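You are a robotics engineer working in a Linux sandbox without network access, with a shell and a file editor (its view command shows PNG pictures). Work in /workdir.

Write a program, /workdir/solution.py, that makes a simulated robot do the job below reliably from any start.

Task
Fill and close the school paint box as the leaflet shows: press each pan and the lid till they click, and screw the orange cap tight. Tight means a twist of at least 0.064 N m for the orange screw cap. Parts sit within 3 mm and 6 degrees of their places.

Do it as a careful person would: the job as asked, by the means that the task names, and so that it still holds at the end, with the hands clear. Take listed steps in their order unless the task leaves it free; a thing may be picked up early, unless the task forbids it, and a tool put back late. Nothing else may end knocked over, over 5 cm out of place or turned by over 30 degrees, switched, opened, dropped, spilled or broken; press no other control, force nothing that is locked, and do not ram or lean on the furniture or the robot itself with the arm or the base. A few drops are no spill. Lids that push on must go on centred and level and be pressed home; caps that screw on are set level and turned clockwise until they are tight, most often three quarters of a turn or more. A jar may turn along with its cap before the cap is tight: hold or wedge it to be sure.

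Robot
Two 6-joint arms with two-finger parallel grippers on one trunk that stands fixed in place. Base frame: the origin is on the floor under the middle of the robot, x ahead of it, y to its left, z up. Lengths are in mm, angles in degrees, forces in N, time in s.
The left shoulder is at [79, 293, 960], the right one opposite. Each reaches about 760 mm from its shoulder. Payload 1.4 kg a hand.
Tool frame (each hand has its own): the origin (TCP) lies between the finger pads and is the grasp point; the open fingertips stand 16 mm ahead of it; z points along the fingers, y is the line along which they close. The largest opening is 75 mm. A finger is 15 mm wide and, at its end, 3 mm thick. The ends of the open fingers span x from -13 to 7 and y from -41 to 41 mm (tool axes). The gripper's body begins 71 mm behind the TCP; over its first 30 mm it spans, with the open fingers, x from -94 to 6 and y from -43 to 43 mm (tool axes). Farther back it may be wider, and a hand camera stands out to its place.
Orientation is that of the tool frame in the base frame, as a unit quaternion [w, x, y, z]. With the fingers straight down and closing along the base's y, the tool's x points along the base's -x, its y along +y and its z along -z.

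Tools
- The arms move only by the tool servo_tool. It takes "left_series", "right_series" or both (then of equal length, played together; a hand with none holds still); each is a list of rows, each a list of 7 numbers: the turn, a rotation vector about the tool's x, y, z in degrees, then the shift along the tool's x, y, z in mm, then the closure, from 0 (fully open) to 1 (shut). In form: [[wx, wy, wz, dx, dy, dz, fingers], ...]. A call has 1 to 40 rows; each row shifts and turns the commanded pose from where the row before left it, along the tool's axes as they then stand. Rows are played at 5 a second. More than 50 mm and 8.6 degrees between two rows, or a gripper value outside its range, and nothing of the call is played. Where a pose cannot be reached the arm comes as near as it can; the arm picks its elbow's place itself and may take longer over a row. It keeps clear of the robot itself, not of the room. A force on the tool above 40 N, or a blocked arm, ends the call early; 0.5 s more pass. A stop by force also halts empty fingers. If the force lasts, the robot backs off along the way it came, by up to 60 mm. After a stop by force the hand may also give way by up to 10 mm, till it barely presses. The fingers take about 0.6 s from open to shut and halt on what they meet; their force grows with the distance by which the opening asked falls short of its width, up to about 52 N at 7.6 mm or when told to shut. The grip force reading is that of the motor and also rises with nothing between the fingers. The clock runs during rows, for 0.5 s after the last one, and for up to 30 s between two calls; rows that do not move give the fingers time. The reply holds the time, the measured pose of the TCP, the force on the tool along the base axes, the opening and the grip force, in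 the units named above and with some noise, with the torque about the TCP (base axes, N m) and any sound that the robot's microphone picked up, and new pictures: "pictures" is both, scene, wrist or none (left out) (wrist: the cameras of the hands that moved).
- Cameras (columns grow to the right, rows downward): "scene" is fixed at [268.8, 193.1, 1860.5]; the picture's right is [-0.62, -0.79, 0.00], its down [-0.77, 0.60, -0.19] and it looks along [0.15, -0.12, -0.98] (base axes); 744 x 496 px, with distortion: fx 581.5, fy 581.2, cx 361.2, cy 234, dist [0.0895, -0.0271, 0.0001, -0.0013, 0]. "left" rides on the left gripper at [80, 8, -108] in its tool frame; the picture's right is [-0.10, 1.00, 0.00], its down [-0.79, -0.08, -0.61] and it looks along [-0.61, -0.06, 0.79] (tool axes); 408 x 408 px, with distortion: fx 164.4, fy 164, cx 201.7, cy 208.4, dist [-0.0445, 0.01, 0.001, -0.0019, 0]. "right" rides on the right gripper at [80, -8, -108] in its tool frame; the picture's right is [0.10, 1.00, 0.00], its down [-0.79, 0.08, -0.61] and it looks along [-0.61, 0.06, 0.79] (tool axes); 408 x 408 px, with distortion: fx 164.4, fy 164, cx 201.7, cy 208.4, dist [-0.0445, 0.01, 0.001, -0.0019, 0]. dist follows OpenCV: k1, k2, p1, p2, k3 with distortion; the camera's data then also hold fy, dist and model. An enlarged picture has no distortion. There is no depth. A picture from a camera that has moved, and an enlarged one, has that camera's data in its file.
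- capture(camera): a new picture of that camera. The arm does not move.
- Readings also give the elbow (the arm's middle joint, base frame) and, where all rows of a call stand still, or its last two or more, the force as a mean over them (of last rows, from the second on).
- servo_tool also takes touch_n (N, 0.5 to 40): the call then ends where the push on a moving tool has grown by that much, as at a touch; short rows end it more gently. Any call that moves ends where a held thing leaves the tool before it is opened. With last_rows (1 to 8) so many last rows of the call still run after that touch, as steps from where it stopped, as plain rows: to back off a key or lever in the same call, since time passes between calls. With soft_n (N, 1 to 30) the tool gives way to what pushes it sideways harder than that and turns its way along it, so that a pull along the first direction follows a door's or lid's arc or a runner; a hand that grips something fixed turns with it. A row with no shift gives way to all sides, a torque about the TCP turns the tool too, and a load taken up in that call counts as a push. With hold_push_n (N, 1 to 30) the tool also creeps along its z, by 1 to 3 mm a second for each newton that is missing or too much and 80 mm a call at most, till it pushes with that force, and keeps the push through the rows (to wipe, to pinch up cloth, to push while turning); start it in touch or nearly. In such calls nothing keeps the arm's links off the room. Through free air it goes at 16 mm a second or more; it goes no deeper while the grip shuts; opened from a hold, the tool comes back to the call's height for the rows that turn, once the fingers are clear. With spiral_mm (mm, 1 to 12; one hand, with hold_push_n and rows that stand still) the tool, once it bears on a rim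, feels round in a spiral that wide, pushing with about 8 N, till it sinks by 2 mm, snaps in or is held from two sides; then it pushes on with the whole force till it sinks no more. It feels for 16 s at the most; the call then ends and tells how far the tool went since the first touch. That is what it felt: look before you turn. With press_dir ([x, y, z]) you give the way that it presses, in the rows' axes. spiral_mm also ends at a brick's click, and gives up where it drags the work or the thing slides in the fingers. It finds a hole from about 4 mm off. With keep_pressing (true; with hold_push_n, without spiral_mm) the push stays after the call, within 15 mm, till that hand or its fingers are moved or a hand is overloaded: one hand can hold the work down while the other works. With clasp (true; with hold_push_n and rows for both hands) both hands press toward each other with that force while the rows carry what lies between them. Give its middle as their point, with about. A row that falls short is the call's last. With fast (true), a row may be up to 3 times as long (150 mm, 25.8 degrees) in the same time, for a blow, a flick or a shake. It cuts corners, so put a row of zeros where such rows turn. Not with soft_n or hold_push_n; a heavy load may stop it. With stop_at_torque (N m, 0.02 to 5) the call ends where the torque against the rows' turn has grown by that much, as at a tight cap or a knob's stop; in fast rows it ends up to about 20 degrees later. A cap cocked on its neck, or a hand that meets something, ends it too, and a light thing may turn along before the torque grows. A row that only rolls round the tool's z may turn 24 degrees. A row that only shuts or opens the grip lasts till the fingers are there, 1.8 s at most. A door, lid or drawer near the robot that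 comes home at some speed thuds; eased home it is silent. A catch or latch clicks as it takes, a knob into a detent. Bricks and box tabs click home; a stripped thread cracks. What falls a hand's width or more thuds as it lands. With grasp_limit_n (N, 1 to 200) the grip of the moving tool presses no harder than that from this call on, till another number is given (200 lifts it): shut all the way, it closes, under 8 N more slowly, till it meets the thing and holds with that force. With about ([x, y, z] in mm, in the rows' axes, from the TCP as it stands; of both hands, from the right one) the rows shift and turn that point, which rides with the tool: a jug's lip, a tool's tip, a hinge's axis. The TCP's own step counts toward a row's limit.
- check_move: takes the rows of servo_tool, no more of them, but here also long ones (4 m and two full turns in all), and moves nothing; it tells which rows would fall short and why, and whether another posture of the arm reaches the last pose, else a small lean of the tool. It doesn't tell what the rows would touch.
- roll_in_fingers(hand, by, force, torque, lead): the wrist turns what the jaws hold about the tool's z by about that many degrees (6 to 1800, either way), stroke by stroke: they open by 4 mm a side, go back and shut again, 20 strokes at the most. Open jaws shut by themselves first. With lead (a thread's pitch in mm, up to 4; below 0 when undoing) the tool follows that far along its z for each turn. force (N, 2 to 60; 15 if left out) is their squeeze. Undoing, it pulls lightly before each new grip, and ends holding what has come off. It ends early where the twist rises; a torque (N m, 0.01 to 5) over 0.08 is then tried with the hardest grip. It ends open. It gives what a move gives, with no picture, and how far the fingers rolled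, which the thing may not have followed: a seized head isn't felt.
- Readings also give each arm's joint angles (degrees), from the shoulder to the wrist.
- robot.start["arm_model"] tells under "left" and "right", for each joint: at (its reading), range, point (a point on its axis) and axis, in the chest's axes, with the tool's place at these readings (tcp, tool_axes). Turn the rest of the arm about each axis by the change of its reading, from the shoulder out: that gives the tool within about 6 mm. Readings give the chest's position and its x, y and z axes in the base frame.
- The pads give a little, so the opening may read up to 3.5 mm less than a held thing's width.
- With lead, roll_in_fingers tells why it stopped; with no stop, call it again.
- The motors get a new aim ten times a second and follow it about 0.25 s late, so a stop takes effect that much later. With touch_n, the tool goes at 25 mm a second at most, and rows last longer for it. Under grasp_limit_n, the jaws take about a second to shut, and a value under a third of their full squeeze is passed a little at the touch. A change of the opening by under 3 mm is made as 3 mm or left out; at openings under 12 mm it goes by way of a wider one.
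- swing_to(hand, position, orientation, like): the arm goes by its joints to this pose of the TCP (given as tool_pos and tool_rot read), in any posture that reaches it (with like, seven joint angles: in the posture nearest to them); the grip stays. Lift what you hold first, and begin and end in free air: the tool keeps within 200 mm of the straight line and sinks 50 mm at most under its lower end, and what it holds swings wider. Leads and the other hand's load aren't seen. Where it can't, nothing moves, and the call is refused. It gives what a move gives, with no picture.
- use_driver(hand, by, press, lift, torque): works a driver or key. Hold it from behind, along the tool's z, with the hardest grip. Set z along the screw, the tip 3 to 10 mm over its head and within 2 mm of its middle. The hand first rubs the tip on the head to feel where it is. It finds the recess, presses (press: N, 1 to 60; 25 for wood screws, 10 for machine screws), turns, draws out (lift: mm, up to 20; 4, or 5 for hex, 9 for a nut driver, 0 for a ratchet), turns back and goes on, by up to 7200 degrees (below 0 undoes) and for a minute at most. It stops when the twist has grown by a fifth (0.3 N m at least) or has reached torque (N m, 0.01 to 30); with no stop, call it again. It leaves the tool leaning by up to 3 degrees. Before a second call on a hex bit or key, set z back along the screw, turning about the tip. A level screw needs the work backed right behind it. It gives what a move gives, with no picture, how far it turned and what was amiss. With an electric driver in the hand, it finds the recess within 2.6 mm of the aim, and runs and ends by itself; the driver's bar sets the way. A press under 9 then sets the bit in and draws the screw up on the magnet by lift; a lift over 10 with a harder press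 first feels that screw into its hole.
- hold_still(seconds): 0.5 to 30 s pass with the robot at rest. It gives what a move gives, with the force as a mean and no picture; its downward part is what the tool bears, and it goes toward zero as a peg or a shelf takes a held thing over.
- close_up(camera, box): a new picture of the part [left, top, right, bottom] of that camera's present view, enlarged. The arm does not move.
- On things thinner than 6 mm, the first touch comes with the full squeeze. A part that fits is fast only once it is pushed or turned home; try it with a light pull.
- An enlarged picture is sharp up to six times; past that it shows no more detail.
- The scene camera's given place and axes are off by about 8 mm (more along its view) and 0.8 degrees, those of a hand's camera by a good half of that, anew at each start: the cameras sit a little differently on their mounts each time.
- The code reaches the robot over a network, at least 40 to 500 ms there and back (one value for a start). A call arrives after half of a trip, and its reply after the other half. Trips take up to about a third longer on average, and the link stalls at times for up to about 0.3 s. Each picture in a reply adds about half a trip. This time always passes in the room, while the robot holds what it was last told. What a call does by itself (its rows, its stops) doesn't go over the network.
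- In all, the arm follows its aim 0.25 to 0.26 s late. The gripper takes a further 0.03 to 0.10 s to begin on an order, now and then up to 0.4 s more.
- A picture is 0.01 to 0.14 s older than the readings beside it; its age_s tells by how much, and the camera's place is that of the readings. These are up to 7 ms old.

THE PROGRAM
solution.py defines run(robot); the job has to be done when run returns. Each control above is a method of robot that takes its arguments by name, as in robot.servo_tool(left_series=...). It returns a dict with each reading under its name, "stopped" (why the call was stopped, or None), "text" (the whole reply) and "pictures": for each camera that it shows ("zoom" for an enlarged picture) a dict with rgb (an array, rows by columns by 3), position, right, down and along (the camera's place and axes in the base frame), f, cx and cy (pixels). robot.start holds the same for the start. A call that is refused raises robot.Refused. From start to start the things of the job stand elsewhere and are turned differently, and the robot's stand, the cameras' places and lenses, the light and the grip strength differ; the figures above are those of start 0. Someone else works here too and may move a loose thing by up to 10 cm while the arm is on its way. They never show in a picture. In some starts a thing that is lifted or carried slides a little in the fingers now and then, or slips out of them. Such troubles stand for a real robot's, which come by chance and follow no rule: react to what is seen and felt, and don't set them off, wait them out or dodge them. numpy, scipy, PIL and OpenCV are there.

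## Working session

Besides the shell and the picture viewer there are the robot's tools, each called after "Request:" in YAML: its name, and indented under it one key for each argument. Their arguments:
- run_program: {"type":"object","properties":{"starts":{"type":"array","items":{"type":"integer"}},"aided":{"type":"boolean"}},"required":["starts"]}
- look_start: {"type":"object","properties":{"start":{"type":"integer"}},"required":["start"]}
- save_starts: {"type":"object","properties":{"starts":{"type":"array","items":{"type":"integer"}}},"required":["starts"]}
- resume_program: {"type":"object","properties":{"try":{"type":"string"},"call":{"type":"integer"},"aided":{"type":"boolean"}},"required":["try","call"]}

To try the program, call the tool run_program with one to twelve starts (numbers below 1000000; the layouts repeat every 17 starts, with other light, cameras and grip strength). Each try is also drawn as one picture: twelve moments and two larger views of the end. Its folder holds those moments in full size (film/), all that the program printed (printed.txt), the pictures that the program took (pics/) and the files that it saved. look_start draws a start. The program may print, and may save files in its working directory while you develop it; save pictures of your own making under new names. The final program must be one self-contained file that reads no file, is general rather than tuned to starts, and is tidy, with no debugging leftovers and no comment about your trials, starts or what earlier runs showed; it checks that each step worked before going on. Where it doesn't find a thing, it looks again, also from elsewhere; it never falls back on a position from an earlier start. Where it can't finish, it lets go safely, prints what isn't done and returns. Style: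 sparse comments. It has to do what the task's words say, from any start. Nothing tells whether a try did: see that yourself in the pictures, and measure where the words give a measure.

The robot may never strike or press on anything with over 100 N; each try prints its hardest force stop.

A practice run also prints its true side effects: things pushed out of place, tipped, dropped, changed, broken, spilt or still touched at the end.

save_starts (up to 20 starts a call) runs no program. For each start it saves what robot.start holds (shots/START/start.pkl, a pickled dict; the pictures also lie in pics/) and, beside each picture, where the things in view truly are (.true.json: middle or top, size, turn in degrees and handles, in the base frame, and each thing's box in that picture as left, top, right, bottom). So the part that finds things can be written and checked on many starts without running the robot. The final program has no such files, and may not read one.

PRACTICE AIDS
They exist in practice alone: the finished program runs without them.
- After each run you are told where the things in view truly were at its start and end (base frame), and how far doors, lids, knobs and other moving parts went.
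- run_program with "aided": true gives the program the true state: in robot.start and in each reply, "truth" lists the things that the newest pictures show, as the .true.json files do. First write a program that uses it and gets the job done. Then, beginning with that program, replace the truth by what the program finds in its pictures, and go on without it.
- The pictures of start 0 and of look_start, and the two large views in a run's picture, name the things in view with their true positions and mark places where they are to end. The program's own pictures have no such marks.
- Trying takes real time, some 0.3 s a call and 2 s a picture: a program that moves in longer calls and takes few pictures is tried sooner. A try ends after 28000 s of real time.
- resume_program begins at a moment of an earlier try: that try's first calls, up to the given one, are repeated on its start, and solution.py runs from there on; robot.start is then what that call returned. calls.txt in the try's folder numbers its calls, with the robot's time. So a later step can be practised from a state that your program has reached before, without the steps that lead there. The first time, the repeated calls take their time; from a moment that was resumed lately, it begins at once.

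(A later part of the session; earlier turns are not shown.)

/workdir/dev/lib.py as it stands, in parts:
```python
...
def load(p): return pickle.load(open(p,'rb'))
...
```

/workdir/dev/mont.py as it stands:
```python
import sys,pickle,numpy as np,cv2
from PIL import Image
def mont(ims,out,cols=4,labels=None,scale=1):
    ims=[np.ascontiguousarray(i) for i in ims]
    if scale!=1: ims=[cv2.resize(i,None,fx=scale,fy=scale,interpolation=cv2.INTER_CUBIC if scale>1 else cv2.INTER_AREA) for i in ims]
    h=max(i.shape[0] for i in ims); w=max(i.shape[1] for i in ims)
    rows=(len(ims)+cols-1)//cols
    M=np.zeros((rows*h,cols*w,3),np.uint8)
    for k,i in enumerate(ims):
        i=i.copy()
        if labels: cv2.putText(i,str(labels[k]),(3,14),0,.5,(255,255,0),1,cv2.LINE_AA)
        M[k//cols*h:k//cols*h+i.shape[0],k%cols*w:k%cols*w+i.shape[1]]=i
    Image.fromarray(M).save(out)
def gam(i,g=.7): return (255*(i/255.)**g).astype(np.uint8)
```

```bash
cd /workdir && python - <<'E'
import sys; sys.path.insert(0,'dev')
from lib import *
for s in range(17):
    S=load(f'shots/{s}/start.pkl'); p=S['pictures']['scene']
    print(s,np.array(p['position']),np.array(p['along']),np.array(p['right']),round(p['f']),p['rgb'].shape,np.array(S['left_tool_pos']),np.array(S['right_tool_pos']))
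print(p.keys(),S['arm_model']['left'] if 0 else '')
E
ls runs/005_*/pics | head; cat runs/005_*/pics/*zoom*.json | head -c 700
```

```text
0 [ 268.8  193.1 1860.5] [ 0.15 -0.12 -0.98] [-0.62 -0.79  0.  ] 582 (496, 744, 3) [348.9 186.3 966. ] [ 275.  -447.6  963.2]
1 [ 293.   153.2 1870.2] [ 0.08 -0.12 -0.99] [-0.83 -0.55  0.  ] 396 (496, 744, 3) [270.6 448.  995. ] [ 339.6 -199.8  966.1]
2 [ 323.  -353.6 1884.2] [ 0.15  0.25 -0.96] [ 0.85 -0.53  0.  ] 442 (496, 744, 3) [290.8 417.3 967.4] [ 225.2 -503.5  965.1]
3 [ 273.8  -22.4 1865.9] [ 0.2  -0.01 -0.98] [-0.07 -1.    0.  ] 576 (496, 744, 3) [282.2 431.7 964.6] [ 236.2 -489.7  965.5]
4 [ 194.1  142.3 1851.5] [ 0.1  -0.17 -0.98] [-0.87 -0.49  0.  ] 481 (496, 744, 3) [274.   -4.6 967.2] [ 350.2 -287.6  967.2]
5 [ 148.9  927.8 1141.8] [ 0.23 -0.91 -0.35] [-0.97 -0.25  0.  ] 689 (496, 744, 3) [302.8 140.7 966.3] [ 309.4 -122.8  966.5]
6 [ 277.9   93.7 1891.4] [ 0.1  -0.08 -0.99] [-0.62 -0.78  0.  ] 544 (496, 744, 3) [315.5 112.2 966.1] [ 259.5 -468.1  965.7]
7 [ -54.   868.1 1098.8] [ 0.53 -0.8  -0.28] [-0.84 -0.55  0.  ] 689 (496, 744, 3) [319.9  91.2 966.6] [ 248.8 -477.8  965.1]
8 [ -78.9   98.1 2139.9] [ 0.43 -0.08 -0.9 ] [-0.18 -0.98  0.  ] 689 (496, 744, 3) [312.7 114.9 966.6] [ 239.1 -486.4 1011.8]
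9 [ 281.7  261.7 1807. ] [ 0.2  -0.27 -0.94] [-0.8 -0.6  0. ] 464 (496, 744, 3) [269.1  48.3 966.5] [ 355.4 -257.6  966.3]
10 [ 236.   117.1 1918.7] [ 0.17 -0.05 -0.98] [-0.26 -0.96  0.  ] 558 (496, 744, 3) [332.8 211.7 966.2] [ 278.  -439.6  964.3]
11 [ 321.1  221.  1855.1] [ 0.17 -0.17 -0.97] [-0.69 -0.72  0.  ] 446 (496, 744, 3) [ 300.7  143.6 1019.6] [ 258.9 -467.3  964.8]
12 [ 234.5  224.  1892.7] [ 0.22 -0.17 -0.96] [-0.6 -0.8  0. ] 596 (496, 744, 3) [337.9 203.3 966.1] [ 270.1 -449.4 1003. ]
13 [ 107.8   70.6 2186.3] [ 0.27 -0.12 -0.96] [-0.4  -0.92  0.  ] 689 (496, 744, 3) [272.8  15.1 966.5] [ 195.9 -519.5  998.4]
14 [ 243.2   55.4 1861.7] [ 0.19 -0.11 -0.98] [-0.52 -0.86  0.  ] 534 (496, 744, 3) [258.9  85.1 997.7] [ 254.1 -473.1  965.1]
15 [ 253.8  820.3 1288.4] [ 0.12 -0.86 -0.5 ] [-0.99 -0.14  0.  ] 547 (496, 744, 3) [272.6 -22.5 967.2] [ 312.8 -300.1  966.3]
16 [ 223.3  326.7 1840.3] [ 0.18 -0.26 -0.95] [-0.83 -0.56  0.  ] 433 (496, 744, 3) [297.5 152.7 966.3] [ 265.8 -462.   964.6]
dict_keys(['position', 'right', 'down', 'along', 'f', 'cx', 'cy', 'fy', 'dist', 'model', 'age_s', 'rgb']) 
runs/005_start12/pics:
000_left.json
000_left.png
000_right.json
000_right.png
000_scene.json
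000_scene.png
003_scene.json
003_scene.png
004_zoom.json
{"position": [234.5, 224.0, 1892.7], "right": [-0.599, -0.8007, 0.0], "down": [-0.7694, 0.5756, -0.2768], "along": [0.2217, -0.1658, -0.9609], "f": 3084.5, "cx": 579.0, "cy": 281.0, "age_s": 0.037}{"position": [234.5, 224.0, 1892.7], "right": [-0.599, -0.8007, 0.0], "down": [-0.7694, 0.5756, -0.2768], "along": [0.2217, -0.1658, -0.9609], "f": 2183.3, "cx": 1053.5, "cy": 84.2, "age_s": 0.018}{"position": [234.5, 224.0, 1892.7], "right": [-0.599, -0.8007, 0.0], "down": [-0.7694, 0.5756, -0.2768], "along": [0.2217, -0.1658, -0.9609], "f": 3983.5, "cx": 1352.6, "cy": -430.0, "age_s": 0.045}{"position": [234.5, 224.0, 1892.7], "right": [-0.599, -0.8007, 0.0], "down": [-0.7694, 0.5756, -0.2768], "
```

```bash
cd /workdir && ls src dev && wc -l src/* && cat src/00_head* src/10_geom* src/15_calib* src/20_view*
```

```text
dev:
_all.py
ba.py
ba2.py
base.py
build.py
c1.py
c10.py
c2.py
c3.py
c4.py
c5.py
c6.py
c7.py
c8.py
c9.py
d1.py
e2.py
e3.py
e4.py
e5.py
k1.py
kin.py
kin0.py
l1.py
l2.py
l3.py
l4.py
lib.py
mont.py
reach.py
s1.py
s2.py
t1.py
v1.py
v2.py
v3.py
v4.py
x1.py
x2.py
x3.py
x4.py
x5.py
x6.py
xbase.py

src:
00_head.py
10_geom.py
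15_calib.py
20_view.py
25_hand.py
30_box.py
35_terrain.py
40_shapes.py
45_search.py
50_arm.py
55_grasp.py
   18 src/00_head.py
  123 src/10_geom.py
   83 src/15_calib.py
  170 src/20_view.py
   40 src/25_hand.py
   57 src/30_box.py
   40 src/35_terrain.py
  196 src/40_shapes.py
   72 src/45_search.py
  193 src/50_arm.py
   30 src/55_grasp.py
 1022 total
"""Fill and close the school paint box.

All work is done in the box's frame: the origin lies under the middle of the box on the
board, x points away from the robot, y to its left. Poses are 4 x 4 matrices, in mm.
"""
import copy
import itertools

import cv2
import numpy as np
from scipy import ndimage
from scipy.optimize import linear_sum_assignment
from scipy.spatial.transform import Rotation

X, Y, Z = np.eye(3)
DEG = np.pi / 180
HANDS = ("left", "right")
SIDE = {"left": 1, "right": -1}


# ---------------------------------------------------------------- geometry

def unit(v):
    v = np.asarray(v, float)
    return v / np.maximum(np.linalg.norm(v, axis=-1, keepdims=True), 1e-12)


def pose(rot=None, pos=(0, 0, 0)):
    rot, pos = np.eye(3) if rot is None else np.asarray(rot), np.asarray(pos, float)
    out = np.zeros(np.broadcast_shapes(rot.shape[:-2], pos.shape[:-1]) + (4, 4))
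    out[..., :3, :3], out[..., :3, 3], out[..., 3, 3] = rot, pos, 1
    return out


def rot(axis, angle):
    """Rotation matrices about one axis, by angles in radians."""
    k = np.cross(np.eye(3), unit(axis))
    a = np.asarray(angle, float)[..., None, None]
    return np.eye(3) + np.sin(a) * k + (1 - np.cos(a)) * (k @ k)


def exp(vec):
    return cv2.Rodrigues(np.asarray(vec, float))[0]


def log(mat):
    return Rotation.from_matrix(mat[..., :3, :3]).as_rotvec()


def inv(t):
    r = np.swapaxes(t[..., :3, :3], -1, -2)
    return pose(r, -(r @ t[..., :3, 3:])[..., 0])


def apply(t, pts):
    return np.asarray(pts, float) @ np.swapaxes(t[..., :3, :3], -1, -2) + t[..., None, :3, 3]


def moved(t, step):
    """The pose shifted by step[:3] and turned about its own origin by step[3:], in outer axes."""
    step = np.r_[step, np.zeros(6 - len(step))]
    return pose(exp(step[3:]) @ t[:3, :3], t[:3, 3] + step[:3])


def gap(a, b):
    """The step that moves pose a to pose b."""
    turn = b[..., :3, :3] @ np.swapaxes(a[..., :3, :3], -1, -2)
    return np.concatenate([b[..., :3, 3] - a[..., :3, 3], log(turn)], -1)


def norm(v):
    return np.linalg.norm(v, axis=-1)


def sigmas(mm, degrees):
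    return np.r_[np.broadcast_to(mm, 3), np.broadcast_to(degrees, 3) * DEG]


def corners(lo, hi):
    return np.array(list(itertools.product(*zip(lo, hi))), float)


# ---------------------------------------------------------------- arm kinematics

DOWN = np.diag([-1.0, 1.0, -1.0])
UPPER_ARM, FOREARM, ELBOW_BEND, WRIST = 264.0, np.hypot(245, 60), np.arctan2(60, 245), 74.0
TOOL_OFFSET = np.array([44.0, 0, 166.3])


def arm_root(hand):
    return np.array([60.0, 300.0 * SIDE[hand], 960.0])


def facing(yaw, tilt):
    """Fingers down, then leaned forward by tilt and turned by yaw (degrees)."""
    return rot(Z, np.multiply(yaw, DEG)) @ rot(Y, np.multiply(tilt, -DEG)) @ DOWN


def chain(hand, q):
    """Tool pose in the base frame, with each joint's axis and a point on it."""
    q = np.moveaxis(np.asarray(q, float), -1, 0)
    spin = rot(Z, q[0])
    out, across = spin[..., 0], spin[..., 1]

    def link(length, from_up):
        return length * (np.sin(from_up)[..., None] * out + np.cos(from_up)[..., None] * Z)

    shoulder = arm_root(hand) + 20 * out
    elbow = shoulder + link(UPPER_ARM, q[1])
    wrist = elbow + link(FOREARM, q[1] + q[2] - ELBOW_BEND)
    centre = wrist + link(WRIST, q[1] + q[2] + q[3])
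    pitched = spin @ rot(Y, q[1] + q[2] + q[3] - np.pi)
    turn = pitched @ rot(X, q[4]) @ DOWN @ rot(Z, q[5])
    axes = np.stack([Z + 0 * out, across, across, across, pitched[..., 0], turn[..., 2]], -2)
    points = np.stack([shoulder - 20 * out, shoulder, elbow, wrist, centre, centre], -2)
    return pose(turn, centre + turn @ TOOL_OFFSET), axes, points


def jacobian(hand, q):
    tool, axes, points = chain(hand, q)
    lever = np.cross(axes, tool[..., None, :3, 3] - points)
    return np.swapaxes(np.concatenate([lever, axes], -1), -1, -2)


def joints(hand, tool):
    """Joint angles for tool poses in the base frame, and how far the arm is stretched."""
    turn = tool[..., :3, :3]
    w = tool[..., :3, 3] - turn @ TOOL_OFFSET - arm_root(hand)
    spin = np.arctan2(w[..., 1], w[..., 0])
    local = rot(Z, -spin) @ turn
    pitch = np.arctan2(local[..., 0, 2], -local[..., 2, 2])
    sway = np.arcsin(np.clip(local[..., 1, 2], -1, 1))
    ahead = np.cos(pitch)[..., None] * local[..., 0, :] + np.sin(pitch)[..., None] * local[..., 2, :]
    roll = np.arctan2(ahead[..., 1], -ahead[..., 0])
    r = np.hypot(w[..., 0], w[..., 1]) - 20 - WRIST * np.sin(pitch)
    h = w[..., 2] + WRIST * np.cos(pitch)
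    stretch = np.hypot(r, h)
    bend = np.arccos(np.clip((stretch ** 2 - UPPER_ARM ** 2 - FOREARM ** 2) / (2 * UPPER_ARM * FOREARM), -1, 1))
    lift = np.arctan2(r, h) - np.arctan2(FOREARM * np.sin(bend), UPPER_ARM + FOREARM * np.cos(bend))
    elbow = bend + ELBOW_BEND
    return np.stack([spin, lift, elbow, np.pi - lift - elbow - pitch, sway, roll], -1), stretch


# ---------------------------------------------------------------- self-calibration

class Calibration:
    """Where an arm's tool and camera truly are in the box's frame, learnt from what the camera sees.

    The unknowns are the box's pose, the joints' offsets, their sag and the camera's seat.
    """

    SPREAD = np.r_[sigmas((30, 30, 15), (0.1, 0.1, 2)), np.multiply((0.4, 0.5, 0.5, 3, 3, 3), DEG),
                   np.multiply((0, 0.05, 0.05, 0.1, 0.1, 0), DEG / 100) + 1e-9, sigmas(4, 0.6)]
    DROOP = np.multiply((0, -0.75, 0.5, 0, 0, 0), DEG)
    SAG = np.multiply((0, 0.17, -0.1, 0.52, 0.61, 0), DEG / 100)
    PLAY = sigmas(0.5, 0.1)

    def __init__(self, hand, box, seat):
        self.hand, self.box, self.seat = hand, box, seat
        self.values, self.spread = np.zeros(24), np.diag(self.SPREAD ** 2)
        self.sightings, self.seat_info = [], np.zeros((6, 6))
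        self.seat_sum = np.zeros(6)

    def slack(self, q, values):
        tool, axes, points = chain(self.hand, q)
        weight = apply(tool, [[-40.0, 0, -100]])
        lever = (np.cross(weight - points, -Z) * axes).sum(-1)
        return self.DROOP + values[6:12] + (self.SAG + values[12:18]) * lever

    def tool(self, q, values=None):
        values = self.values if values is None else values
        return inv(moved(self.box, values[:6])) @ chain(self.hand, q + self.slack(q, values))[0]

    def mount(self, values=None):
        return moved(self.seat, (self.values if values is None else values)[18:])

    def camera(self, q, values=None):
        return self.tool(q, values) @ self.mount(values)

    def joints(self, tool):
        """The joint readings at which the tool truly has this pose, and the arm's stretch."""
        q, stretch = joints(self.hand, moved(self.box, self.values[:6]) @ tool)
        return q - self.slack(q, self.values), stretch

    def slopes(self, q):
        here = self.camera(q)
        return np.stack([gap(here, self.camera(q, self.values + 1e-5 * e)) / 1e-5 for e in np.eye(24)], -1)

    def doubt(self, q):
        """Covariance of the camera's pose at these joint readings."""
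        slopes = self.slopes(q)
        return slopes @ self.spread @ slopes.T + np.diag(self.PLAY ** 2)

    def add_camera(self, q, camera, info):
        self.sightings.append((q, camera, np.linalg.solve(np.eye(6) + info * self.PLAY ** 2, info)))
        self.solve()

    def add_mount(self, mount, info):
        self.seat_info = self.seat_info + info
        self.seat_sum = self.seat_sum + info @ gap(self.seat, mount)
        self.solve()

    def solve(self):
        for _ in range(2 if len(self.sightings) < 8 else 1):
            info, pull = np.diag(self.SPREAD ** -2.0), -self.values / self.SPREAD ** 2
            info[18:, 18:] += self.seat_info
            pull[18:] += self.seat_sum - self.seat_info @ self.values[18:]
            if self.sightings:
                q, seen, trust = map(np.array, zip(*self.sightings))
                slopes, miss = self.slopes(q), gap(self.camera(q), seen)
                if len(q) > 4:
                    trust = trust / (1 + np.einsum("ni,nij,nj->n", miss, trust, miss) / 30)[:, None, None]
                info += np.einsum("nia,nij,njb->ab", slopes, trust, slopes, optimize=True)
                pull += np.einsum("nia,nij,nj->a", slopes, trust, miss)
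            scale = np.outer(self.SPREAD, self.SPREAD)
            self.spread = np.linalg.inv(info * scale) * scale
            self.values = self.values + self.spread @ pull


def carry_over(frm, to):
    """Turns a small step of a rigid thing, given at one point, into its step at another point."""
    out = np.eye(6)
    out[:3, 3:] = np.cross(np.eye(3), to - frm).T
    return out


# ---------------------------------------------------------------- pictures and edge fitting

class View:
    """An undistorted picture, the pose of its camera and what is known to block the sight."""

    def __init__(self, pic, cam):
        self.rgb = cv2.GaussianBlur(pic["rgb"].astype(np.float32), (0, 0), 0.8)
        self.f, self.centre = pic["f"], np.array([pic["cx"], pic["cy"]]) - 0.5
        self.cam = cam
        self.clear = np.zeros(self.rgb.shape[:2], np.float32)
        self.clear[2:-2, 2:-2] = 1
        self.grain = max(0.4, 1.1 * float(np.median(abs(self.rgb[2::3, ::3] - self.rgb[:-2:3, ::3]))))

    def unblocked(self):
        twin = copy.copy(self)
        twin.clear = np.pad(np.ones_like(self.clear)[2:-2, 2:-2], 2)
        return twin

    @property
    def eye(self):
        return self.cam[:3, 3]

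    def pixels(self, pts):
        local = (np.asarray(pts, float) - self.eye) @ self.cam[:3, :3]
        depth = np.maximum(local[..., 2], 1.0)
        return local[..., :2] / depth[..., None] * self.f + self.centre, depth

    def rays(self, uv):
        flat = (np.asarray(uv, float) - self.centre) / self.f
        return unit(np.concatenate([flat, np.ones_like(flat[..., :1])], -1) @ self.cam[:3, :3].T)

    def on_plane(self, uv, height):
        rays = self.rays(uv)
        return self.eye + rays * (height - self.eye[2]) / rays[..., 2:]

    @staticmethod
    def sample(image, uv):
        grid = np.clip(uv, -9, 9999).astype(np.float32).reshape(len(uv), -1, 2)
        return cv2.remap(image, grid, None, cv2.INTER_LINEAR).reshape(uv.shape[:-1] + image.shape[2:])

    def block(self, pts, margin):
        """Marks the convex hull of the points as hiding what lies behind it."""
        uv, depth = self.pixels(pts)
        hull = cv2.convexHull(np.clip(uv, -5000, 5000).round().astype(np.int32))
        cv2.fillConvexPoly(self.clear, hull, 0)
        cv2.polylines(self.clear, [hull], True, 0, int(min(2 * margin * self.f / depth.mean(), 60)) + 1)

    def block_fingers(self, tool, opening, margin=1.0):
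        for finger in apply(tool, finger_sections(opening)):
            for a, b in zip(finger, finger[1:]):
                self.block(np.r_[a, b], margin)
        self.block(apply(tool, corners((-100, -50, -120), (8, 50, -55))), margin)


class Edges:
    """Points on a model's edges, each with the edge's direction and the side that faces outward.

    sign tells what the inner side looks like: 1 brighter, -1 darker, 2 bluer, 0 just different.
    blur is how far (mm) the step may lie from the point.
    """

    TINTS = np.array([[0, 0, 0], [1, 1, 1], [-4.5, 0.9, 3.3], [-1, -1, -1]]) / 3
    FIELDS = ("points", "along", "out", "sign", "blur")

    def __init__(self, points, along, out, sign=0, blur=0.12):
        self.points = np.asarray(points, float).reshape(-1, 3)
        self.along, self.out = (np.broadcast_to(v, self.points.shape) for v in (along, out))
        self.sign, self.blur = (np.broadcast_to(v, len(self.points)) for v in (sign, blur))

    def __len__(self):
        return len(self.points)

    def __getitem__(self, keep):
        return Edges(*(getattr(self, k)[keep] for k in self.FIELDS))

    def placed(self, t):
        return Edges(apply(t, self.points), self.along @ t[:3, :3].T, self.out @ t[:3, :3].T, self.sign, self.blur)

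    @staticmethod
    def join(parts):
        return Edges(*(np.concatenate([getattr(p, k) for p in parts]) for k in Edges.FIELDS))

    @staticmethod
    def line(a, b, out, sign=0, step=3.0):
        a, b = np.asarray(a, float), np.asarray(b, float)
        n = max(1, round(float(norm(b - a)) / step))
        return Edges(a + np.outer((np.arange(n) + 0.5) / n, b - a), unit(b - a), out, sign)

    @staticmethod
    def rectangle(centre, size, sign=0, step=3.0, trim=1.0):
        sides = [(s * d * size[i] / 2, e * (size[1 - i] / 2 - trim), s * d)
                 for i, (d, e) in enumerate(((X, Y), (Y, X))) for s in (-1, 1)]
        return Edges.join([Edges.line(centre + mid - half, centre + mid + half, out, sign, step)
                           for mid, half, out in sides])


def find_steps(view, edges, reach):
    """Looks across each edge for the best step in the picture, within reach (mm).

    Returns the edges in sight, their normals in the picture, the steps' pixels and their strength.
    """
    uv, depth = view.pixels(edges.points)
    keep = (view.sample(view.clear, uv) > 0.99) & (depth > 20) if len(edges) else np.zeros(0, bool)
    edges, uv, depth = edges[keep], uv[keep], depth[keep]
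    if not len(edges):
        return edges, uv, uv, depth
    run = view.pixels(edges.points + 0.1 * edges.along)[0] - uv
    normal = unit(run) @ [[0, 1], [-1, 0]]
    normal *= np.sign(((view.pixels(edges.points + 0.1 * edges.out)[0] - uv) * normal).sum(1))[:, None]
    pitch = np.maximum(reach * view.f / depth, 2.5) / 12
    spots = uv[:, None] + (pitch[:, None] * np.arange(-12, 13))[..., None] * normal[:, None]
    half = np.maximum(pitch, 1.0)[:, None, None] * normal[:, None]
    slope = sum(view.sample(view.rgb, spots + k * run[:, None] - half) -
                view.sample(view.rgb, spots + k * run[:, None] + half) for k in (-7, 0, 7)) / 3
    sign = edges.sign.astype(int)[:, None]
    strength = np.where(sign == 0, norm(slope) / 1.5, (slope * Edges.TINTS[sign]).sum(-1))
    strength *= np.minimum(view.sample(view.clear, spots - 2 * half), view.sample(view.clear, spots + 2 * half)) > 0.99
    peak = (strength[:, 1:-1] >= strength[:, :-2]) & (strength[:, 1:-1] > strength[:, 2:])
    best = np.argmax(peak * strength[:, 1:-1] * np.exp(-np.linspace(-1, 1, 23) ** 2), 1) + 1
    rows = np.arange(len(best))
    a, b, c = (strength[rows, best + k] for k in (-1, 0, 1))
    offset = best - 12 + np.clip(0.5 * (c - a) / np.maximum(2 * b - a - c, 1e-6), -0.5, 0.5)
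    return edges, normal, uv + (offset * pitch)[:, None] * normal, np.maximum(b, 0) * peak[rows, best - 1]


class Fit:
    """A model's pose found from its edges in some views, held near a prior pose.

    model(view, pose) gives the edges in sight, in the model's own frame. Each view may be off
    sideways by about slack. info is the pictures' information matrix, support the number of edge
    points that were found where the pose puts them, and share their part of all points in sight.
    """

    def __init__(self, model, views, start, spread, reaches, prior=None, slack=1e-3, shifts=None):
        self.pose, self.shifts = start, np.zeros((len(views), 2)) if shifts is None else shifts
        prior = start if prior is None else prior
        hold = np.eye(6 + self.shifts.size) / slack ** 2
        hold[:6, :6] = np.diag(spread ** -2.0) if np.ndim(spread) == 1 else np.linalg.inv(spread)
        for reach in reaches:
            found = [find_steps(v, model(v, self.pose).placed(self.seen_by(v, k)), reach) for k, v in enumerate(views)]
            local = [apply(inv(self.seen_by(v, k)), found[k][0].points) for k, v in enumerate(views)]
            trust = np.concatenate([f[3] ** 2 / (f[3] ** 2 + (3.5 * v.grain) ** 2) for f, v in zip(found, views)])
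            for tolerance in (0.6 * reach, 0.3 * reach):
                parts = [self.linearise(v, k, local[k], found[k]) for k, v in enumerate(views)]
                miss, slopes, noise = (np.concatenate(x) for x in zip(*parts))
                weight = trust / (1 + (miss / np.maximum(tolerance, noise)) ** 2) ** 2 / noise ** 2 / 8
                info = slopes.T * weight @ slopes
                pull = slopes.T @ (weight * miss) + hold @ np.r_[gap(self.pose, prior), -self.shifts.ravel()]
                step = np.linalg.solve(info + hold, pull)
                self.pose, self.shifts = moved(self.pose, step[:6]), self.shifts + step[6:].reshape(-1, 2)
        self.info, self.spread = info[:6, :6], np.linalg.inv(info + hold)[:6, :6]
        self.support = float((trust / (1 + ((miss - slopes @ step) / (2 * noise)) ** 4)).sum())
        self.count = len(trust)
        self.share = self.support / max(self.count, 1)

    def seen_by(self, view, k):
        return pose(self.pose[:3, :3], self.pose[:3, 3] + view.cam[:3, :2] @ self.shifts[k])

    def linearise(self, view, k, local, found):
        edges, normal, target, _ = found
        place = self.seen_by(view, k)
        points = apply(place, local)
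        uv, depth = view.pixels(points)
        push = np.c_[normal, -((uv - view.centre) * normal).sum(1) / view.f] @ view.cam[:3, :3].T
        slopes = np.c_[push, np.cross(points - place[:3, 3], push), np.zeros((len(uv), self.shifts.size))]
        slopes[:, 6 + 2 * k:8 + 2 * k] = normal
        scale = depth / view.f
        return ((target - uv) * normal).sum(1) * scale, slopes, np.hypot(edges.blur, 0.5 * scale)
```

```bash
cd /workdir && cat src/25_hand* src/30_box* src/35_terrain* src/40_shapes* src/45_search*
```

```text
# ---------------------------------------------------------------- the gripper's shape

OPEN, TIP = 75.0, 16.0
# Cross-sections of a finger in tool axes: z, least x, greatest x, thickness.
FINGER = np.array([[16, -4.3, 5, 3.3], [9, -11.1, 5.5, 4.3], [2, -17.1, 6, 5.1], [-8, -23.8, 6.7, 6.3],
                   [-22, -32.2, 7.5, 9], [-35, -60, 8, 14], [-57, -96, 8, 21]])


def finger_sections(opening):
    """Corner points of both fingers: side, section, corner, xyz."""
    return np.array([[corners((x0, side * opening / 2, z), (x1, side * (opening / 2 + thick), z))[::2]
                      for z, x0, x1, thick in FINGER] for side in (-1, 1)])


def finger_outline(opening):
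    """The open fingers' outline as their own camera sees it."""
    lines = []
    for side, finger in zip((-1, 1), finger_sections(opening)):
        back, front = finger[:5, 0], finger[:4, 3]
        lines += [Edges.line(a, b, Z - X, -1, 2.5) for a, b in zip(back, back[1:])]
        lines += [Edges.line(a, b, side * Y, -1, 1.5) for a, b in zip(front, front[1:])]
        lines += [Edges.line(finger[0, 2], finger[0, 0], Z, -1, 1.8), Edges.line(finger[0, 2], finger[0, 3], Z, -1, 1)]
    return Edges.join(lines)


def hand_points(opening):
    """Points all over the side of the hand that comes near things: fingers, body, camera and wrist."""
    sections = finger_sections(opening)
    levels = np.r_[16:2:-3.5, 2:-22:-6, -22:-58:-11.6]
    shares = np.interp(-levels, -FINGER[:, 0], np.arange(len(FINGER)))
    low, part = np.minimum(shares.astype(int), len(FINGER) - 2), shares[:, None, None]
    rings = sections[:, low] * (1 - part + low[:, None, None]) + sections[:, low + 1] * (part - low[:, None, None])
    flanks = (rings[:, :, :2] + rings[:, :, 2:]) / 2
    body = list(itertools.product((-96, -70, -44, -18, 8), (-46, -28, -9, 9, 28, 46), (-66,)))
    body += list(itertools.product((-96, -44, 8), (-46, 46), (-105, -165)))
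    camera = list(itertools.product((30, 55, 78, 101), (-20, -7, 7, 20), (-99,)))
    camera += list(itertools.product((101,), (-20, 0, 20), (-124,)))
    return np.r_[rings.reshape(-1, 3), flanks.reshape(-1, 3), body, camera]


# ---------------------------------------------------------------- the box

PAN_ROWS, PAN_COLUMNS = (42.0, -14.0), 96.0 - 28 * np.arange(6)
PAN_SLOT = (33.0, 23.0)
FRAMES = {"well": ((39.0, -88.0, 13.1), (35.2, 35.2)),
          "dabber": ((-9.0, -88.0, 10.0), (28.0, 38.0)),
          "eraser": ((-51.0, -88.0, 9.0), (20.0, 42.0))}
BRUSH_LINE = -53.0
POSTS = [((BRUSH_LINE, y, 20.0), (16.0, 3.0)) for y in (107.5, -51.5)] + \
        [((BRUSH_LINE + side * 6.5, y, 19.0), (3.0, 6.0)) for y in (58.0, -2.0) for side in (-1, 1)]


def box_tops():
    """The top faces of the white frames, as (centre, size, 1 for a face or -1 for a hole in it)."""
    tops = [((x, 26.0, 10.0), (39.0, 173.0), 1) for x in PAN_ROWS]
    tops += [((x, y, 10.0), PAN_SLOT, -1) for x in PAN_ROWS for y in PAN_COLUMNS]
    for centre, size in FRAMES.values():
        tops += [(centre, np.add(size, 4), 1), (centre, size, -1)]
    return [(np.array(c), np.array(s), k) for c, s, k in tops + [(c, s, 1) for c, s in POSTS]]


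BOX_EDGES = Edges.join([Edges.rectangle(c, s, k, 4.0, 0.5) for c, s, k in box_tops()])
BOX_HALF = np.array([75.0, 120.0])


def grid(low, high, height, cell):
    xs, ys = np.meshgrid(np.arange(low[0], high[0], cell), np.arange(low[1], high[1], cell), indexing="ij")
    return np.stack([xs, ys, np.full(xs.shape, height)], -1)


def top_view(view, points):
    """The picture's colours at a grid of points, and where these are in sight."""
    uv, depth = view.pixels(points)
    return view.sample(view.rgb, uv), (view.sample(view.clear, uv) > 0.99) & (depth > 20)


def box_guesses(view, reach, cell):
    """Likely poses of the box within reach of where it is thought to be, by its blue and white pattern."""
    half = BOX_HALF + 15
    rgb, seen = top_view(view, grid(-half - reach, half + reach, 9, cell))
    if not seen.any():
        return []
    blue = np.clip((rgb[..., 2] - rgb[..., 0]) / (rgb[..., 2] + rgb[..., 0] + 8), 0, 0.5)
    blue = cv2.GaussianBlur(((blue - blue[seen].mean()) * seen).astype(np.float32), (0, 0), 1)
    guesses = []
    for yaw, scale in itertools.product(np.arange(-9, 10, 3) * DEG, (0.93, 1, 1.07)):
        spots = (grid(-half, half, 0, cell) @ rot(Z, yaw))[..., :2] / scale
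        pattern = (abs(spots) < BOX_HALF).all(-1).astype(np.float32)
        for centre, size, kind in box_tops():
            pattern[(abs(spots - centre[:2]) < size / 2 + kind).all(-1)] = kind < 0
        pattern = cv2.GaussianBlur(pattern, (0, 0), 2 / cell) - 0.6 * cv2.GaussianBlur(pattern, (0, 0), 12 / cell)
        match = cv2.matchTemplate(blue, (pattern - pattern.mean()) / pattern.std(), cv2.TM_CCORR)
        spot = np.r_[np.multiply(np.unravel_index(match.argmax(), match.shape), cell) - reach, 0]
        guesses.append((match.max(), pose(rot(Z, yaw), view.eye + (spot - view.eye) / scale)))
    return [guess for _, guess in sorted(guesses, key=lambda g: -g[0])[:5]]


# ---------------------------------------------------------------- what stands on the table

TABLE = -12.0
BOARD = np.array([[-155.0, -415.0], [125.0, 415.0]])


class Terrain:
    """The height of the table and of all that is on it, on a millimetre grid."""

    LOW, SIZE = np.array([-400, -750]), np.array([800, 1500])

    def __init__(self, height=None):
        self.height = np.full(self.SIZE, TABLE, np.float32) if height is None else height

    def copy(self):
        return Terrain(self.height.copy())

    def add(self, points):
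        cells = (np.asarray(points)[:, :2] - self.LOW).round().astype(np.int32)
        low, high = np.clip(cells.min(0), 0, self.SIZE), np.clip(cells.max(0) + 1, 0, self.SIZE)
        patch = self.height[low[0]:high[0], low[1]:high[1]]
        if patch.size:
            cover = cv2.fillConvexPoly(np.zeros(patch.shape, np.uint8), cv2.convexHull((cells - low)[:, ::-1].copy()), 1)
            np.maximum(patch, np.max(np.asarray(points)[:, 2]), out=patch, where=cover > 0)

    def widened(self, margin, steps=0, drop=0.0):
        """Everything grown sideways by margin, then by further steps of 2 mm that each lie lower by drop."""
        height = cv2.dilate(self.height, np.ones((2 * margin + 1,) * 2, np.uint8))
        for _ in range(steps):
            height = np.maximum(height, cv2.dilate(height, np.ones((5, 5), np.uint8)) - drop)
        return Terrain(height)

    def at(self, points):
        cells = np.clip((points[..., :2] - self.LOW + 0.5).astype(np.int32), 0, self.SIZE - 1)
        return self.height[cells[..., 0], cells[..., 1]]

    def clearance(self, points):
        return (points[..., 2] - self.at(points)).min(-1)


# ---------------------------------------------------------------- the parts' shapes

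class Solid:
    """A convex piece with rounded edges. Each edge point lies between two faces, with normals a and b."""

    sign, creased = 0, True

    def outline(self, eye):
        """The fields of Edges, and which of them are in sight, for eyes of shape (..., 3)."""
        sight = unit(eye[..., None, :] - self.base)
        a, b = (sight * self.a).sum(-1), (sight * self.b).sum(-1)
        ridge = unit(self.a + self.b)
        rim = a * b < 0
        out = unit(np.cross(self.along, sight))
        out *= np.sign((out * ridge).sum(-1, keepdims=True) + 1e-9)
        radius = np.broadcast_to(self.radius, len(self.base))
        points = self.base + radius[:, None] * np.where(rim[..., None], out, ridge)
        blur = np.where(rim, 0.12, 0.12 + 0.25 * radius)
        crease = (np.minimum(a, b) > 0.3) & self.creased
        return points, np.broadcast_to(self.along, points.shape), out, 0 * a + self.sign, blur, rim | crease

    def crossing(self, eye, way, axes):
        first, last = ((self.centre + side * (self.half - 0.3) - eye)[..., axes] / way[..., axes] for side in (-1, 1))
        return np.minimum(first, last).max(-1), np.maximum(first, last).min(-1)


class Block(Solid):
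    def __init__(self, size, radius, height=0.0, step=2.5):
        self.half, self.radius, self.centre = np.divide(size, 2), radius, height * Z
        rows = []
        for i, sa, sb in itertools.product(range(3), (-1, 1), (-1, 1)):
            along, a, b = np.roll(np.eye(3), -i, 0) * [[1], [sa], [sb]]
            n = round(2 * (self.half[i] - radius) / step)
            rows += [(self.centre + (a + b + along * (2 * k + 1 - n) / n) * (self.half - radius), along, a, b)
                     for k in range(n)]
        self.base, self.along, self.a, self.b = np.swapaxes(rows, 0, 1)

    def faces(self):
        """For each way to pinch it: the closing axis, the width, and the half size of the face that the pads meet."""
        return [(axis, 2 * self.half[axis], self.half - 0.5 * np.max(self.radius)) for axis in range(3)]

    def hides(self, eye, points):
        enter, leave = self.crossing(eye, points - eye + 1e-9, [0, 1, 2])
        return (enter < leave) & (enter < 1)


class Drum(Solid):
    def __init__(self, width, length, radius, height=0.0, step=2.5):
        self.half, self.radius, self.centre = np.array([width, width, length]) / 2, radius, height * Z
        n = round(np.pi * width / step)
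        self.a = np.tile(rot(Z, np.arange(n) * 2 * np.pi / n) @ X, (2, 1))
        self.b = np.repeat([Z, -Z], n, 0)
        self.base, self.along = self.centre + (self.a + self.b) * (self.half - radius), np.cross(Z, self.a)
        n = round(length / step)
        self.levels = np.tile((2 * np.arange(n) + 1 - n) / n * (length / 2 - radius), 2)

    def faces(self):
        return [(0, 2 * self.half[0], np.array([9, 2, self.half[2] - 0.5]))]

    def outline(self, eye):
        toward = unit(eye * (1, 1, 0))[..., None, :]
        lean = np.minimum(self.half[0] / norm(eye[..., :2]), 1)[..., None, None]
        sides = np.repeat([-1, 1], len(self.levels) // 2)[:, None]
        out = lean * toward + np.sqrt(1 - lean ** 2) * sides * np.cross(Z, toward)
        points = self.centre + out * self.half[0] + self.levels[:, None] * Z
        steep = np.broadcast_to((norm(unit(eye)[..., :2]) > 0.3)[..., None], points.shape[:-1])
        flanks = points, np.broadcast_to(Z, points.shape), out, np.zeros(steep.shape), np.full(steep.shape, 0.25), steep
        return [np.concatenate(pair, eye.ndim - 1) for pair in zip(super().outline(eye), flanks)]

    def hides(self, eye, points):
        way = points - eye + 1e-9
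        enter, leave = self.crossing(eye, way, [2])
        square = (way[..., :2] ** 2).sum(-1)
        nearest = -(eye * way)[..., :2].sum(-1) / square
        depth = ((self.half[0] - 0.3) ** 2 - ((eye + nearest[..., None] * way)[..., :2] ** 2).sum(-1)) / square
        chord = np.sqrt(np.maximum(depth, 0))
        enter, leave = np.maximum(enter, nearest - chord), np.minimum(leave, nearest + chord)
        return (enter < leave) & (enter < 1)


class Lathe:
    """A slender piece turned about z, given as rows of height and radius."""

    def __init__(self, profile, marks, step=2.5):
        self.heights, self.radii = np.transpose(profile)
        self.levels = np.tile(np.arange(self.heights[0] + 1, self.heights[-1], step), 2)
        self.marks, self.centre = np.repeat(marks, 3), 0 * Z

    def faces(self):
        return [(0, 2 * self.radii.max(), np.array([9, 1.5, 14]))]

    def outline(self, eye):
        toward = unit(eye * (1, 1, 0))[..., None, :]
        flank = np.repeat([-1, 1], len(self.levels) // 2)[:, None] * np.cross(Z, toward)
        ring = unit(toward + np.resize([-0.6, 0, 0.6], len(self.marks))[:, None] * np.cross(Z, toward))
        out, levels = np.concatenate([flank, ring], -2), np.r_[self.levels, self.marks]
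        points = out * np.interp(levels, self.heights, self.radii)[:, None] + levels[:, None] * Z
        along = np.concatenate([0 * flank + Z, np.cross(Z, ring)], -2)
        out = np.concatenate([flank, 0 * ring + Z], -2)
        seen = norm(unit(eye[..., None, :] - points)[..., :2]) > 0.3
        return points, along, out, np.zeros(seen.shape), np.full(seen.shape, 0.2), seen

    def hides(self, eye, points):
        way = points - eye + 1e-9
        nearest = -(eye * way)[..., :2].sum(-1) / (way[..., :2] ** 2).sum(-1)
        spot = eye + nearest[..., None] * way
        return (nearest < 1) & (norm(spot[..., :2]) < np.interp(spot[..., 2], self.heights, self.radii, 0, 0))


class Shell(Block):
    """A block of clear, bluish plastic: only its rim shows, and it hides nothing."""

    sign, creased = 2, False

    def hides(self, eye, points):
        return np.zeros(points.shape[:-1], bool)


class Mouth:
    """The rim of a round opening in a face that looks up (side 1) or down (-1)."""

    def __init__(self, width, height, side, step=2.5):
        n = round(np.pi * width / step)
        self.out, self.side = rot(Z, np.arange(n) * 2 * np.pi / n) @ X, side
        self.points = height * Z + self.out * width / 2

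    def outline(self, eye):
        seen = unit(eye[..., None, :] - self.points)[..., 2] * self.side > 0.25
        points, along, out = (np.broadcast_to(v, seen.shape + (3,)) for v in (self.points, np.cross(Z, self.out), self.out))
        return points, along, out, np.full(seen.shape, -1), np.full(seen.shape, 0.15), seen

    @staticmethod
    def hides(eye, points):
        return np.zeros(points.shape[:-1], bool)


class Shape:
    """A part made of pieces, about the middle of its size. It is held by the first piece; turns leave it the same."""

    def __init__(self, name, size, pieces, turns):
        self.name, self.half, self.pieces, self.turns = name, np.divide(size, 2), pieces, np.array(turns)
        self.corners = corners(-self.half, self.half)

    def outline(self, eye):
        parts = []
        for piece in self.pieces:
            *fields, seen = piece.outline(eye)
            for other in self.pieces:
                if other is not piece:
                    seen = seen & ~other.hides(eye[..., None, :], fields[0])
            parts.append((*fields, seen))
        return [np.concatenate(field, eye.ndim - 1) for field in zip(*parts)]

    def edges(self, view, place):
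        *fields, seen = self.outline((view.eye - place[:3, 3]) @ place[:3, :3])
        return Edges(*fields)[seen]

    def hides(self, place, eye, points):
        start, ends = (eye - place[:3, 3]) @ place[:3, :3], (points - place[:3, 3]) @ place[:3, :3]
        return np.any([piece.hides(start, ends) for piece in self.pieces], 0)


class Pan(Shape):
    """A white body with a cake of paint on top. The rim around the cake is brighter than what borders on it."""

    def __init__(self):
        body, cake = Block((22, 32, 13.5), 1.2, -0.75), Block((19.6, 29.6, 1.5), 0.7, 6.75)
        upper, foot = body.a[:, 2] + body.b[:, 2] > 0, cake.a[:, 2] + cake.b[:, 2] < 0
        body.sign, body.creased, cake.creased = upper * 1, ~upper, False
        cake.base[foot] += (cake.a + cake.b)[foot] * cake.radius
        cake.radius = cake.radius * ~foot
        super().__init__("pan", (22, 32, 15), [body, cake], spins(2))

    def outline(self, eye):
        points, along, out, sign, blur, seen = super().outline(eye)
        body, eye = self.pieces[0], eye[..., None, :]
        beside = points + 0.6 * out
        on_rim = body.hides(eye, eye + 2 * (beside - eye)) & (np.arange(seen.shape[-1]) >= len(body.base))
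        return points, along, out, np.where(on_rim, -1, sign), blur, seen


def spins(n):
    return list(rot(Z, np.arange(n) * 2 * np.pi / n))


ANY_WAY_UP = spins(2) + [turn @ rot(X, np.pi) for turn in spins(2)]
PAN = Pan()
WELL = Shape("well", (34, 34, 25.3), [Block((34, 34, 18), 3.9, -3.65), Drum(24, 7.3, 0.3, 9), Mouth(21.3, 12.65, 1)], spins(4))
DABBER = Shape("dabber", (36, 26, 18), [Block((36, 26, 18), 2.8)], ANY_WAY_UP)
ERASER = Shape("eraser", (40, 18, 15), [Block((40, 18, 15), 2)], ANY_WAY_UP)
CAP = Shape("cap", (31.7, 31.7, 12), [Drum(31.7, 12, 1.4)], spins(24))
BRUSH = Shape("brush", (9, 9, 152), [Lathe(((-76, 2.7), (-60, 3.5), (-40, 4.3), (34, 4.3), (45, 3.8), (56, 3.5), (62, 4.1),
                                             (66, 3.5), (71, 2.5), (76, 0.6)), (-76, 34, 56))], spins(24))
LID = Shape("lid", (150, 240, 35.4), [Block((12, 60, 14), 2, 24.7), Shell((149.8, 239.8, 35.4), 0.3, 0, 4)], spins(2))


# ---------------------------------------------------------------- finding a part's pose

def turned_up(ups, step):
    """Orientations that bring each of these directions of a part to the top, at every yaw."""
    axis = np.cross(ups, Z) + 1e-6 * X
    upright = Rotation.from_rotvec(unit(axis) * np.arccos(np.clip(ups[:, 2:], -1, 1))).as_matrix()
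    return (rot(Z, np.arange(0, 360, step) * DEG)[:, None] @ upright).reshape(-1, 3, 3)


def sphere(n):
    k = np.arange(n) + 0.5
    z = 1 - 2 * k / n
    return np.c_[np.sqrt(1 - z * z) * np.cos(2.39996 * k), np.sqrt(1 - z * z) * np.sin(2.39996 * k), z]


def angle_between(a, b, turns):
    """The least angle from orientations a to b, for a part that these turns leave unchanged."""
    trace = np.einsum("...ij,kij->...k", a, b @ turns)
    return np.arccos(np.clip((trace.max(-1) - 1) / 2, -1, 1))


def distinct(orientations, turns, apart, most=None):
    kept, left = [], np.arange(len(orientations))
    while len(left) and len(kept) != most:
        kept.append(left[0])
        left = left[angle_between(orientations[left], orientations[left[0]], turns) > apart]
    return np.array(kept)


class Patch:
    """How clearly edges of each direction show in a view around a point, as seen straight along the ray to it."""

    CELL, SIZE, WAYS = 0.75, 112, 8

    def __init__(self, view, point):
        self.eye, self.point = view.eye, point
        self.ahead, self.distance = unit(point - view.eye), norm(point - view.eye)
        first = unit(np.cross(view.cam[:3, 1], self.ahead))
        self.axes = np.array([first, np.cross(self.ahead, first)])
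        half = self.CELL * self.SIZE / 2
        uv = view.pixels(point + grid((-half, -half), (half, half), 0, self.CELL)[..., :2] @ self.axes)[0]
        blur = max(0.35 * self.CELL * view.f / self.distance, 0.1)
        rgb = view.sample(cv2.GaussianBlur(view.rgb, (0, 0), blur), uv)
        self.seen = cv2.erode((view.sample(view.clear, uv) > 0.99).astype(np.float32), np.ones((3, 3)))
        slopes = np.gradient(rgb, axis=(0, 1))
        whole = np.sqrt((slopes[0] ** 2 + slopes[1] ** 2).sum(-1)) + 1e-6
        floor = 3 * np.median(whole[self.seen > 0]) if self.seen.any() else 1
        self.maps = []
        for angle in np.arange(self.WAYS) * np.pi / self.WAYS:
            across = norm(np.cos(angle) * slopes[0] + np.sin(angle) * slopes[1])
            clear = (across ** 2 / (across ** 2 + floor ** 2) * (across / whole) ** 8).astype(np.float32)
            clear = cv2.GaussianBlur(cv2.dilate(clear, np.ones((3, 3))), (0, 0), 1)
            self.maps.append((clear - 0.3) * self.seen)
        self.maps = np.array(self.maps).ravel()

    def scan(self, sketch, orientations, reach):
        """For each orientation the best score within reach, and the sideways shift that gives it."""
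        points, along, _, _, _, seen = sketch.outline((self.eye - self.point) @ orientations)
        frames = np.swapaxes(orientations, 1, 2) @ np.c_[self.axes.T, self.ahead]
        order = np.argsort(~seen, 1, kind="stable")[:, :seen.sum(1).max()]
        points, along = (np.take_along_axis(v, order[..., None], 1) @ frames for v in (points, along))
        seen = np.take_along_axis(seen, order, 1) * norm(along[..., :2])
        cells = points[..., :2] / (1 + points[..., 2:] / self.distance) / self.CELL + self.SIZE / 2
        ways = np.round(np.arctan2(along[..., 0], -along[..., 1]) / np.pi * self.WAYS).astype(int) % self.WAYS
        steps = np.arange(-(reach // 1.5), reach // 1.5 + 1).astype(int) * 2
        shifts = np.array([s for s in itertools.product(steps, steps) if norm(s) * self.CELL <= reach])
        index = (ways * self.SIZE ** 2 + cells.round() @ (self.SIZE, 1)).astype(np.int32)
        weights = seen.astype(np.float32)
        scores = np.array([(self.maps.take(index + s, mode="clip") * weights).sum(1) for s in shifts @ (self.SIZE, 1)])
        return scores.max(0), shifts[scores.argmax(0)] * self.CELL @ self.axes
```

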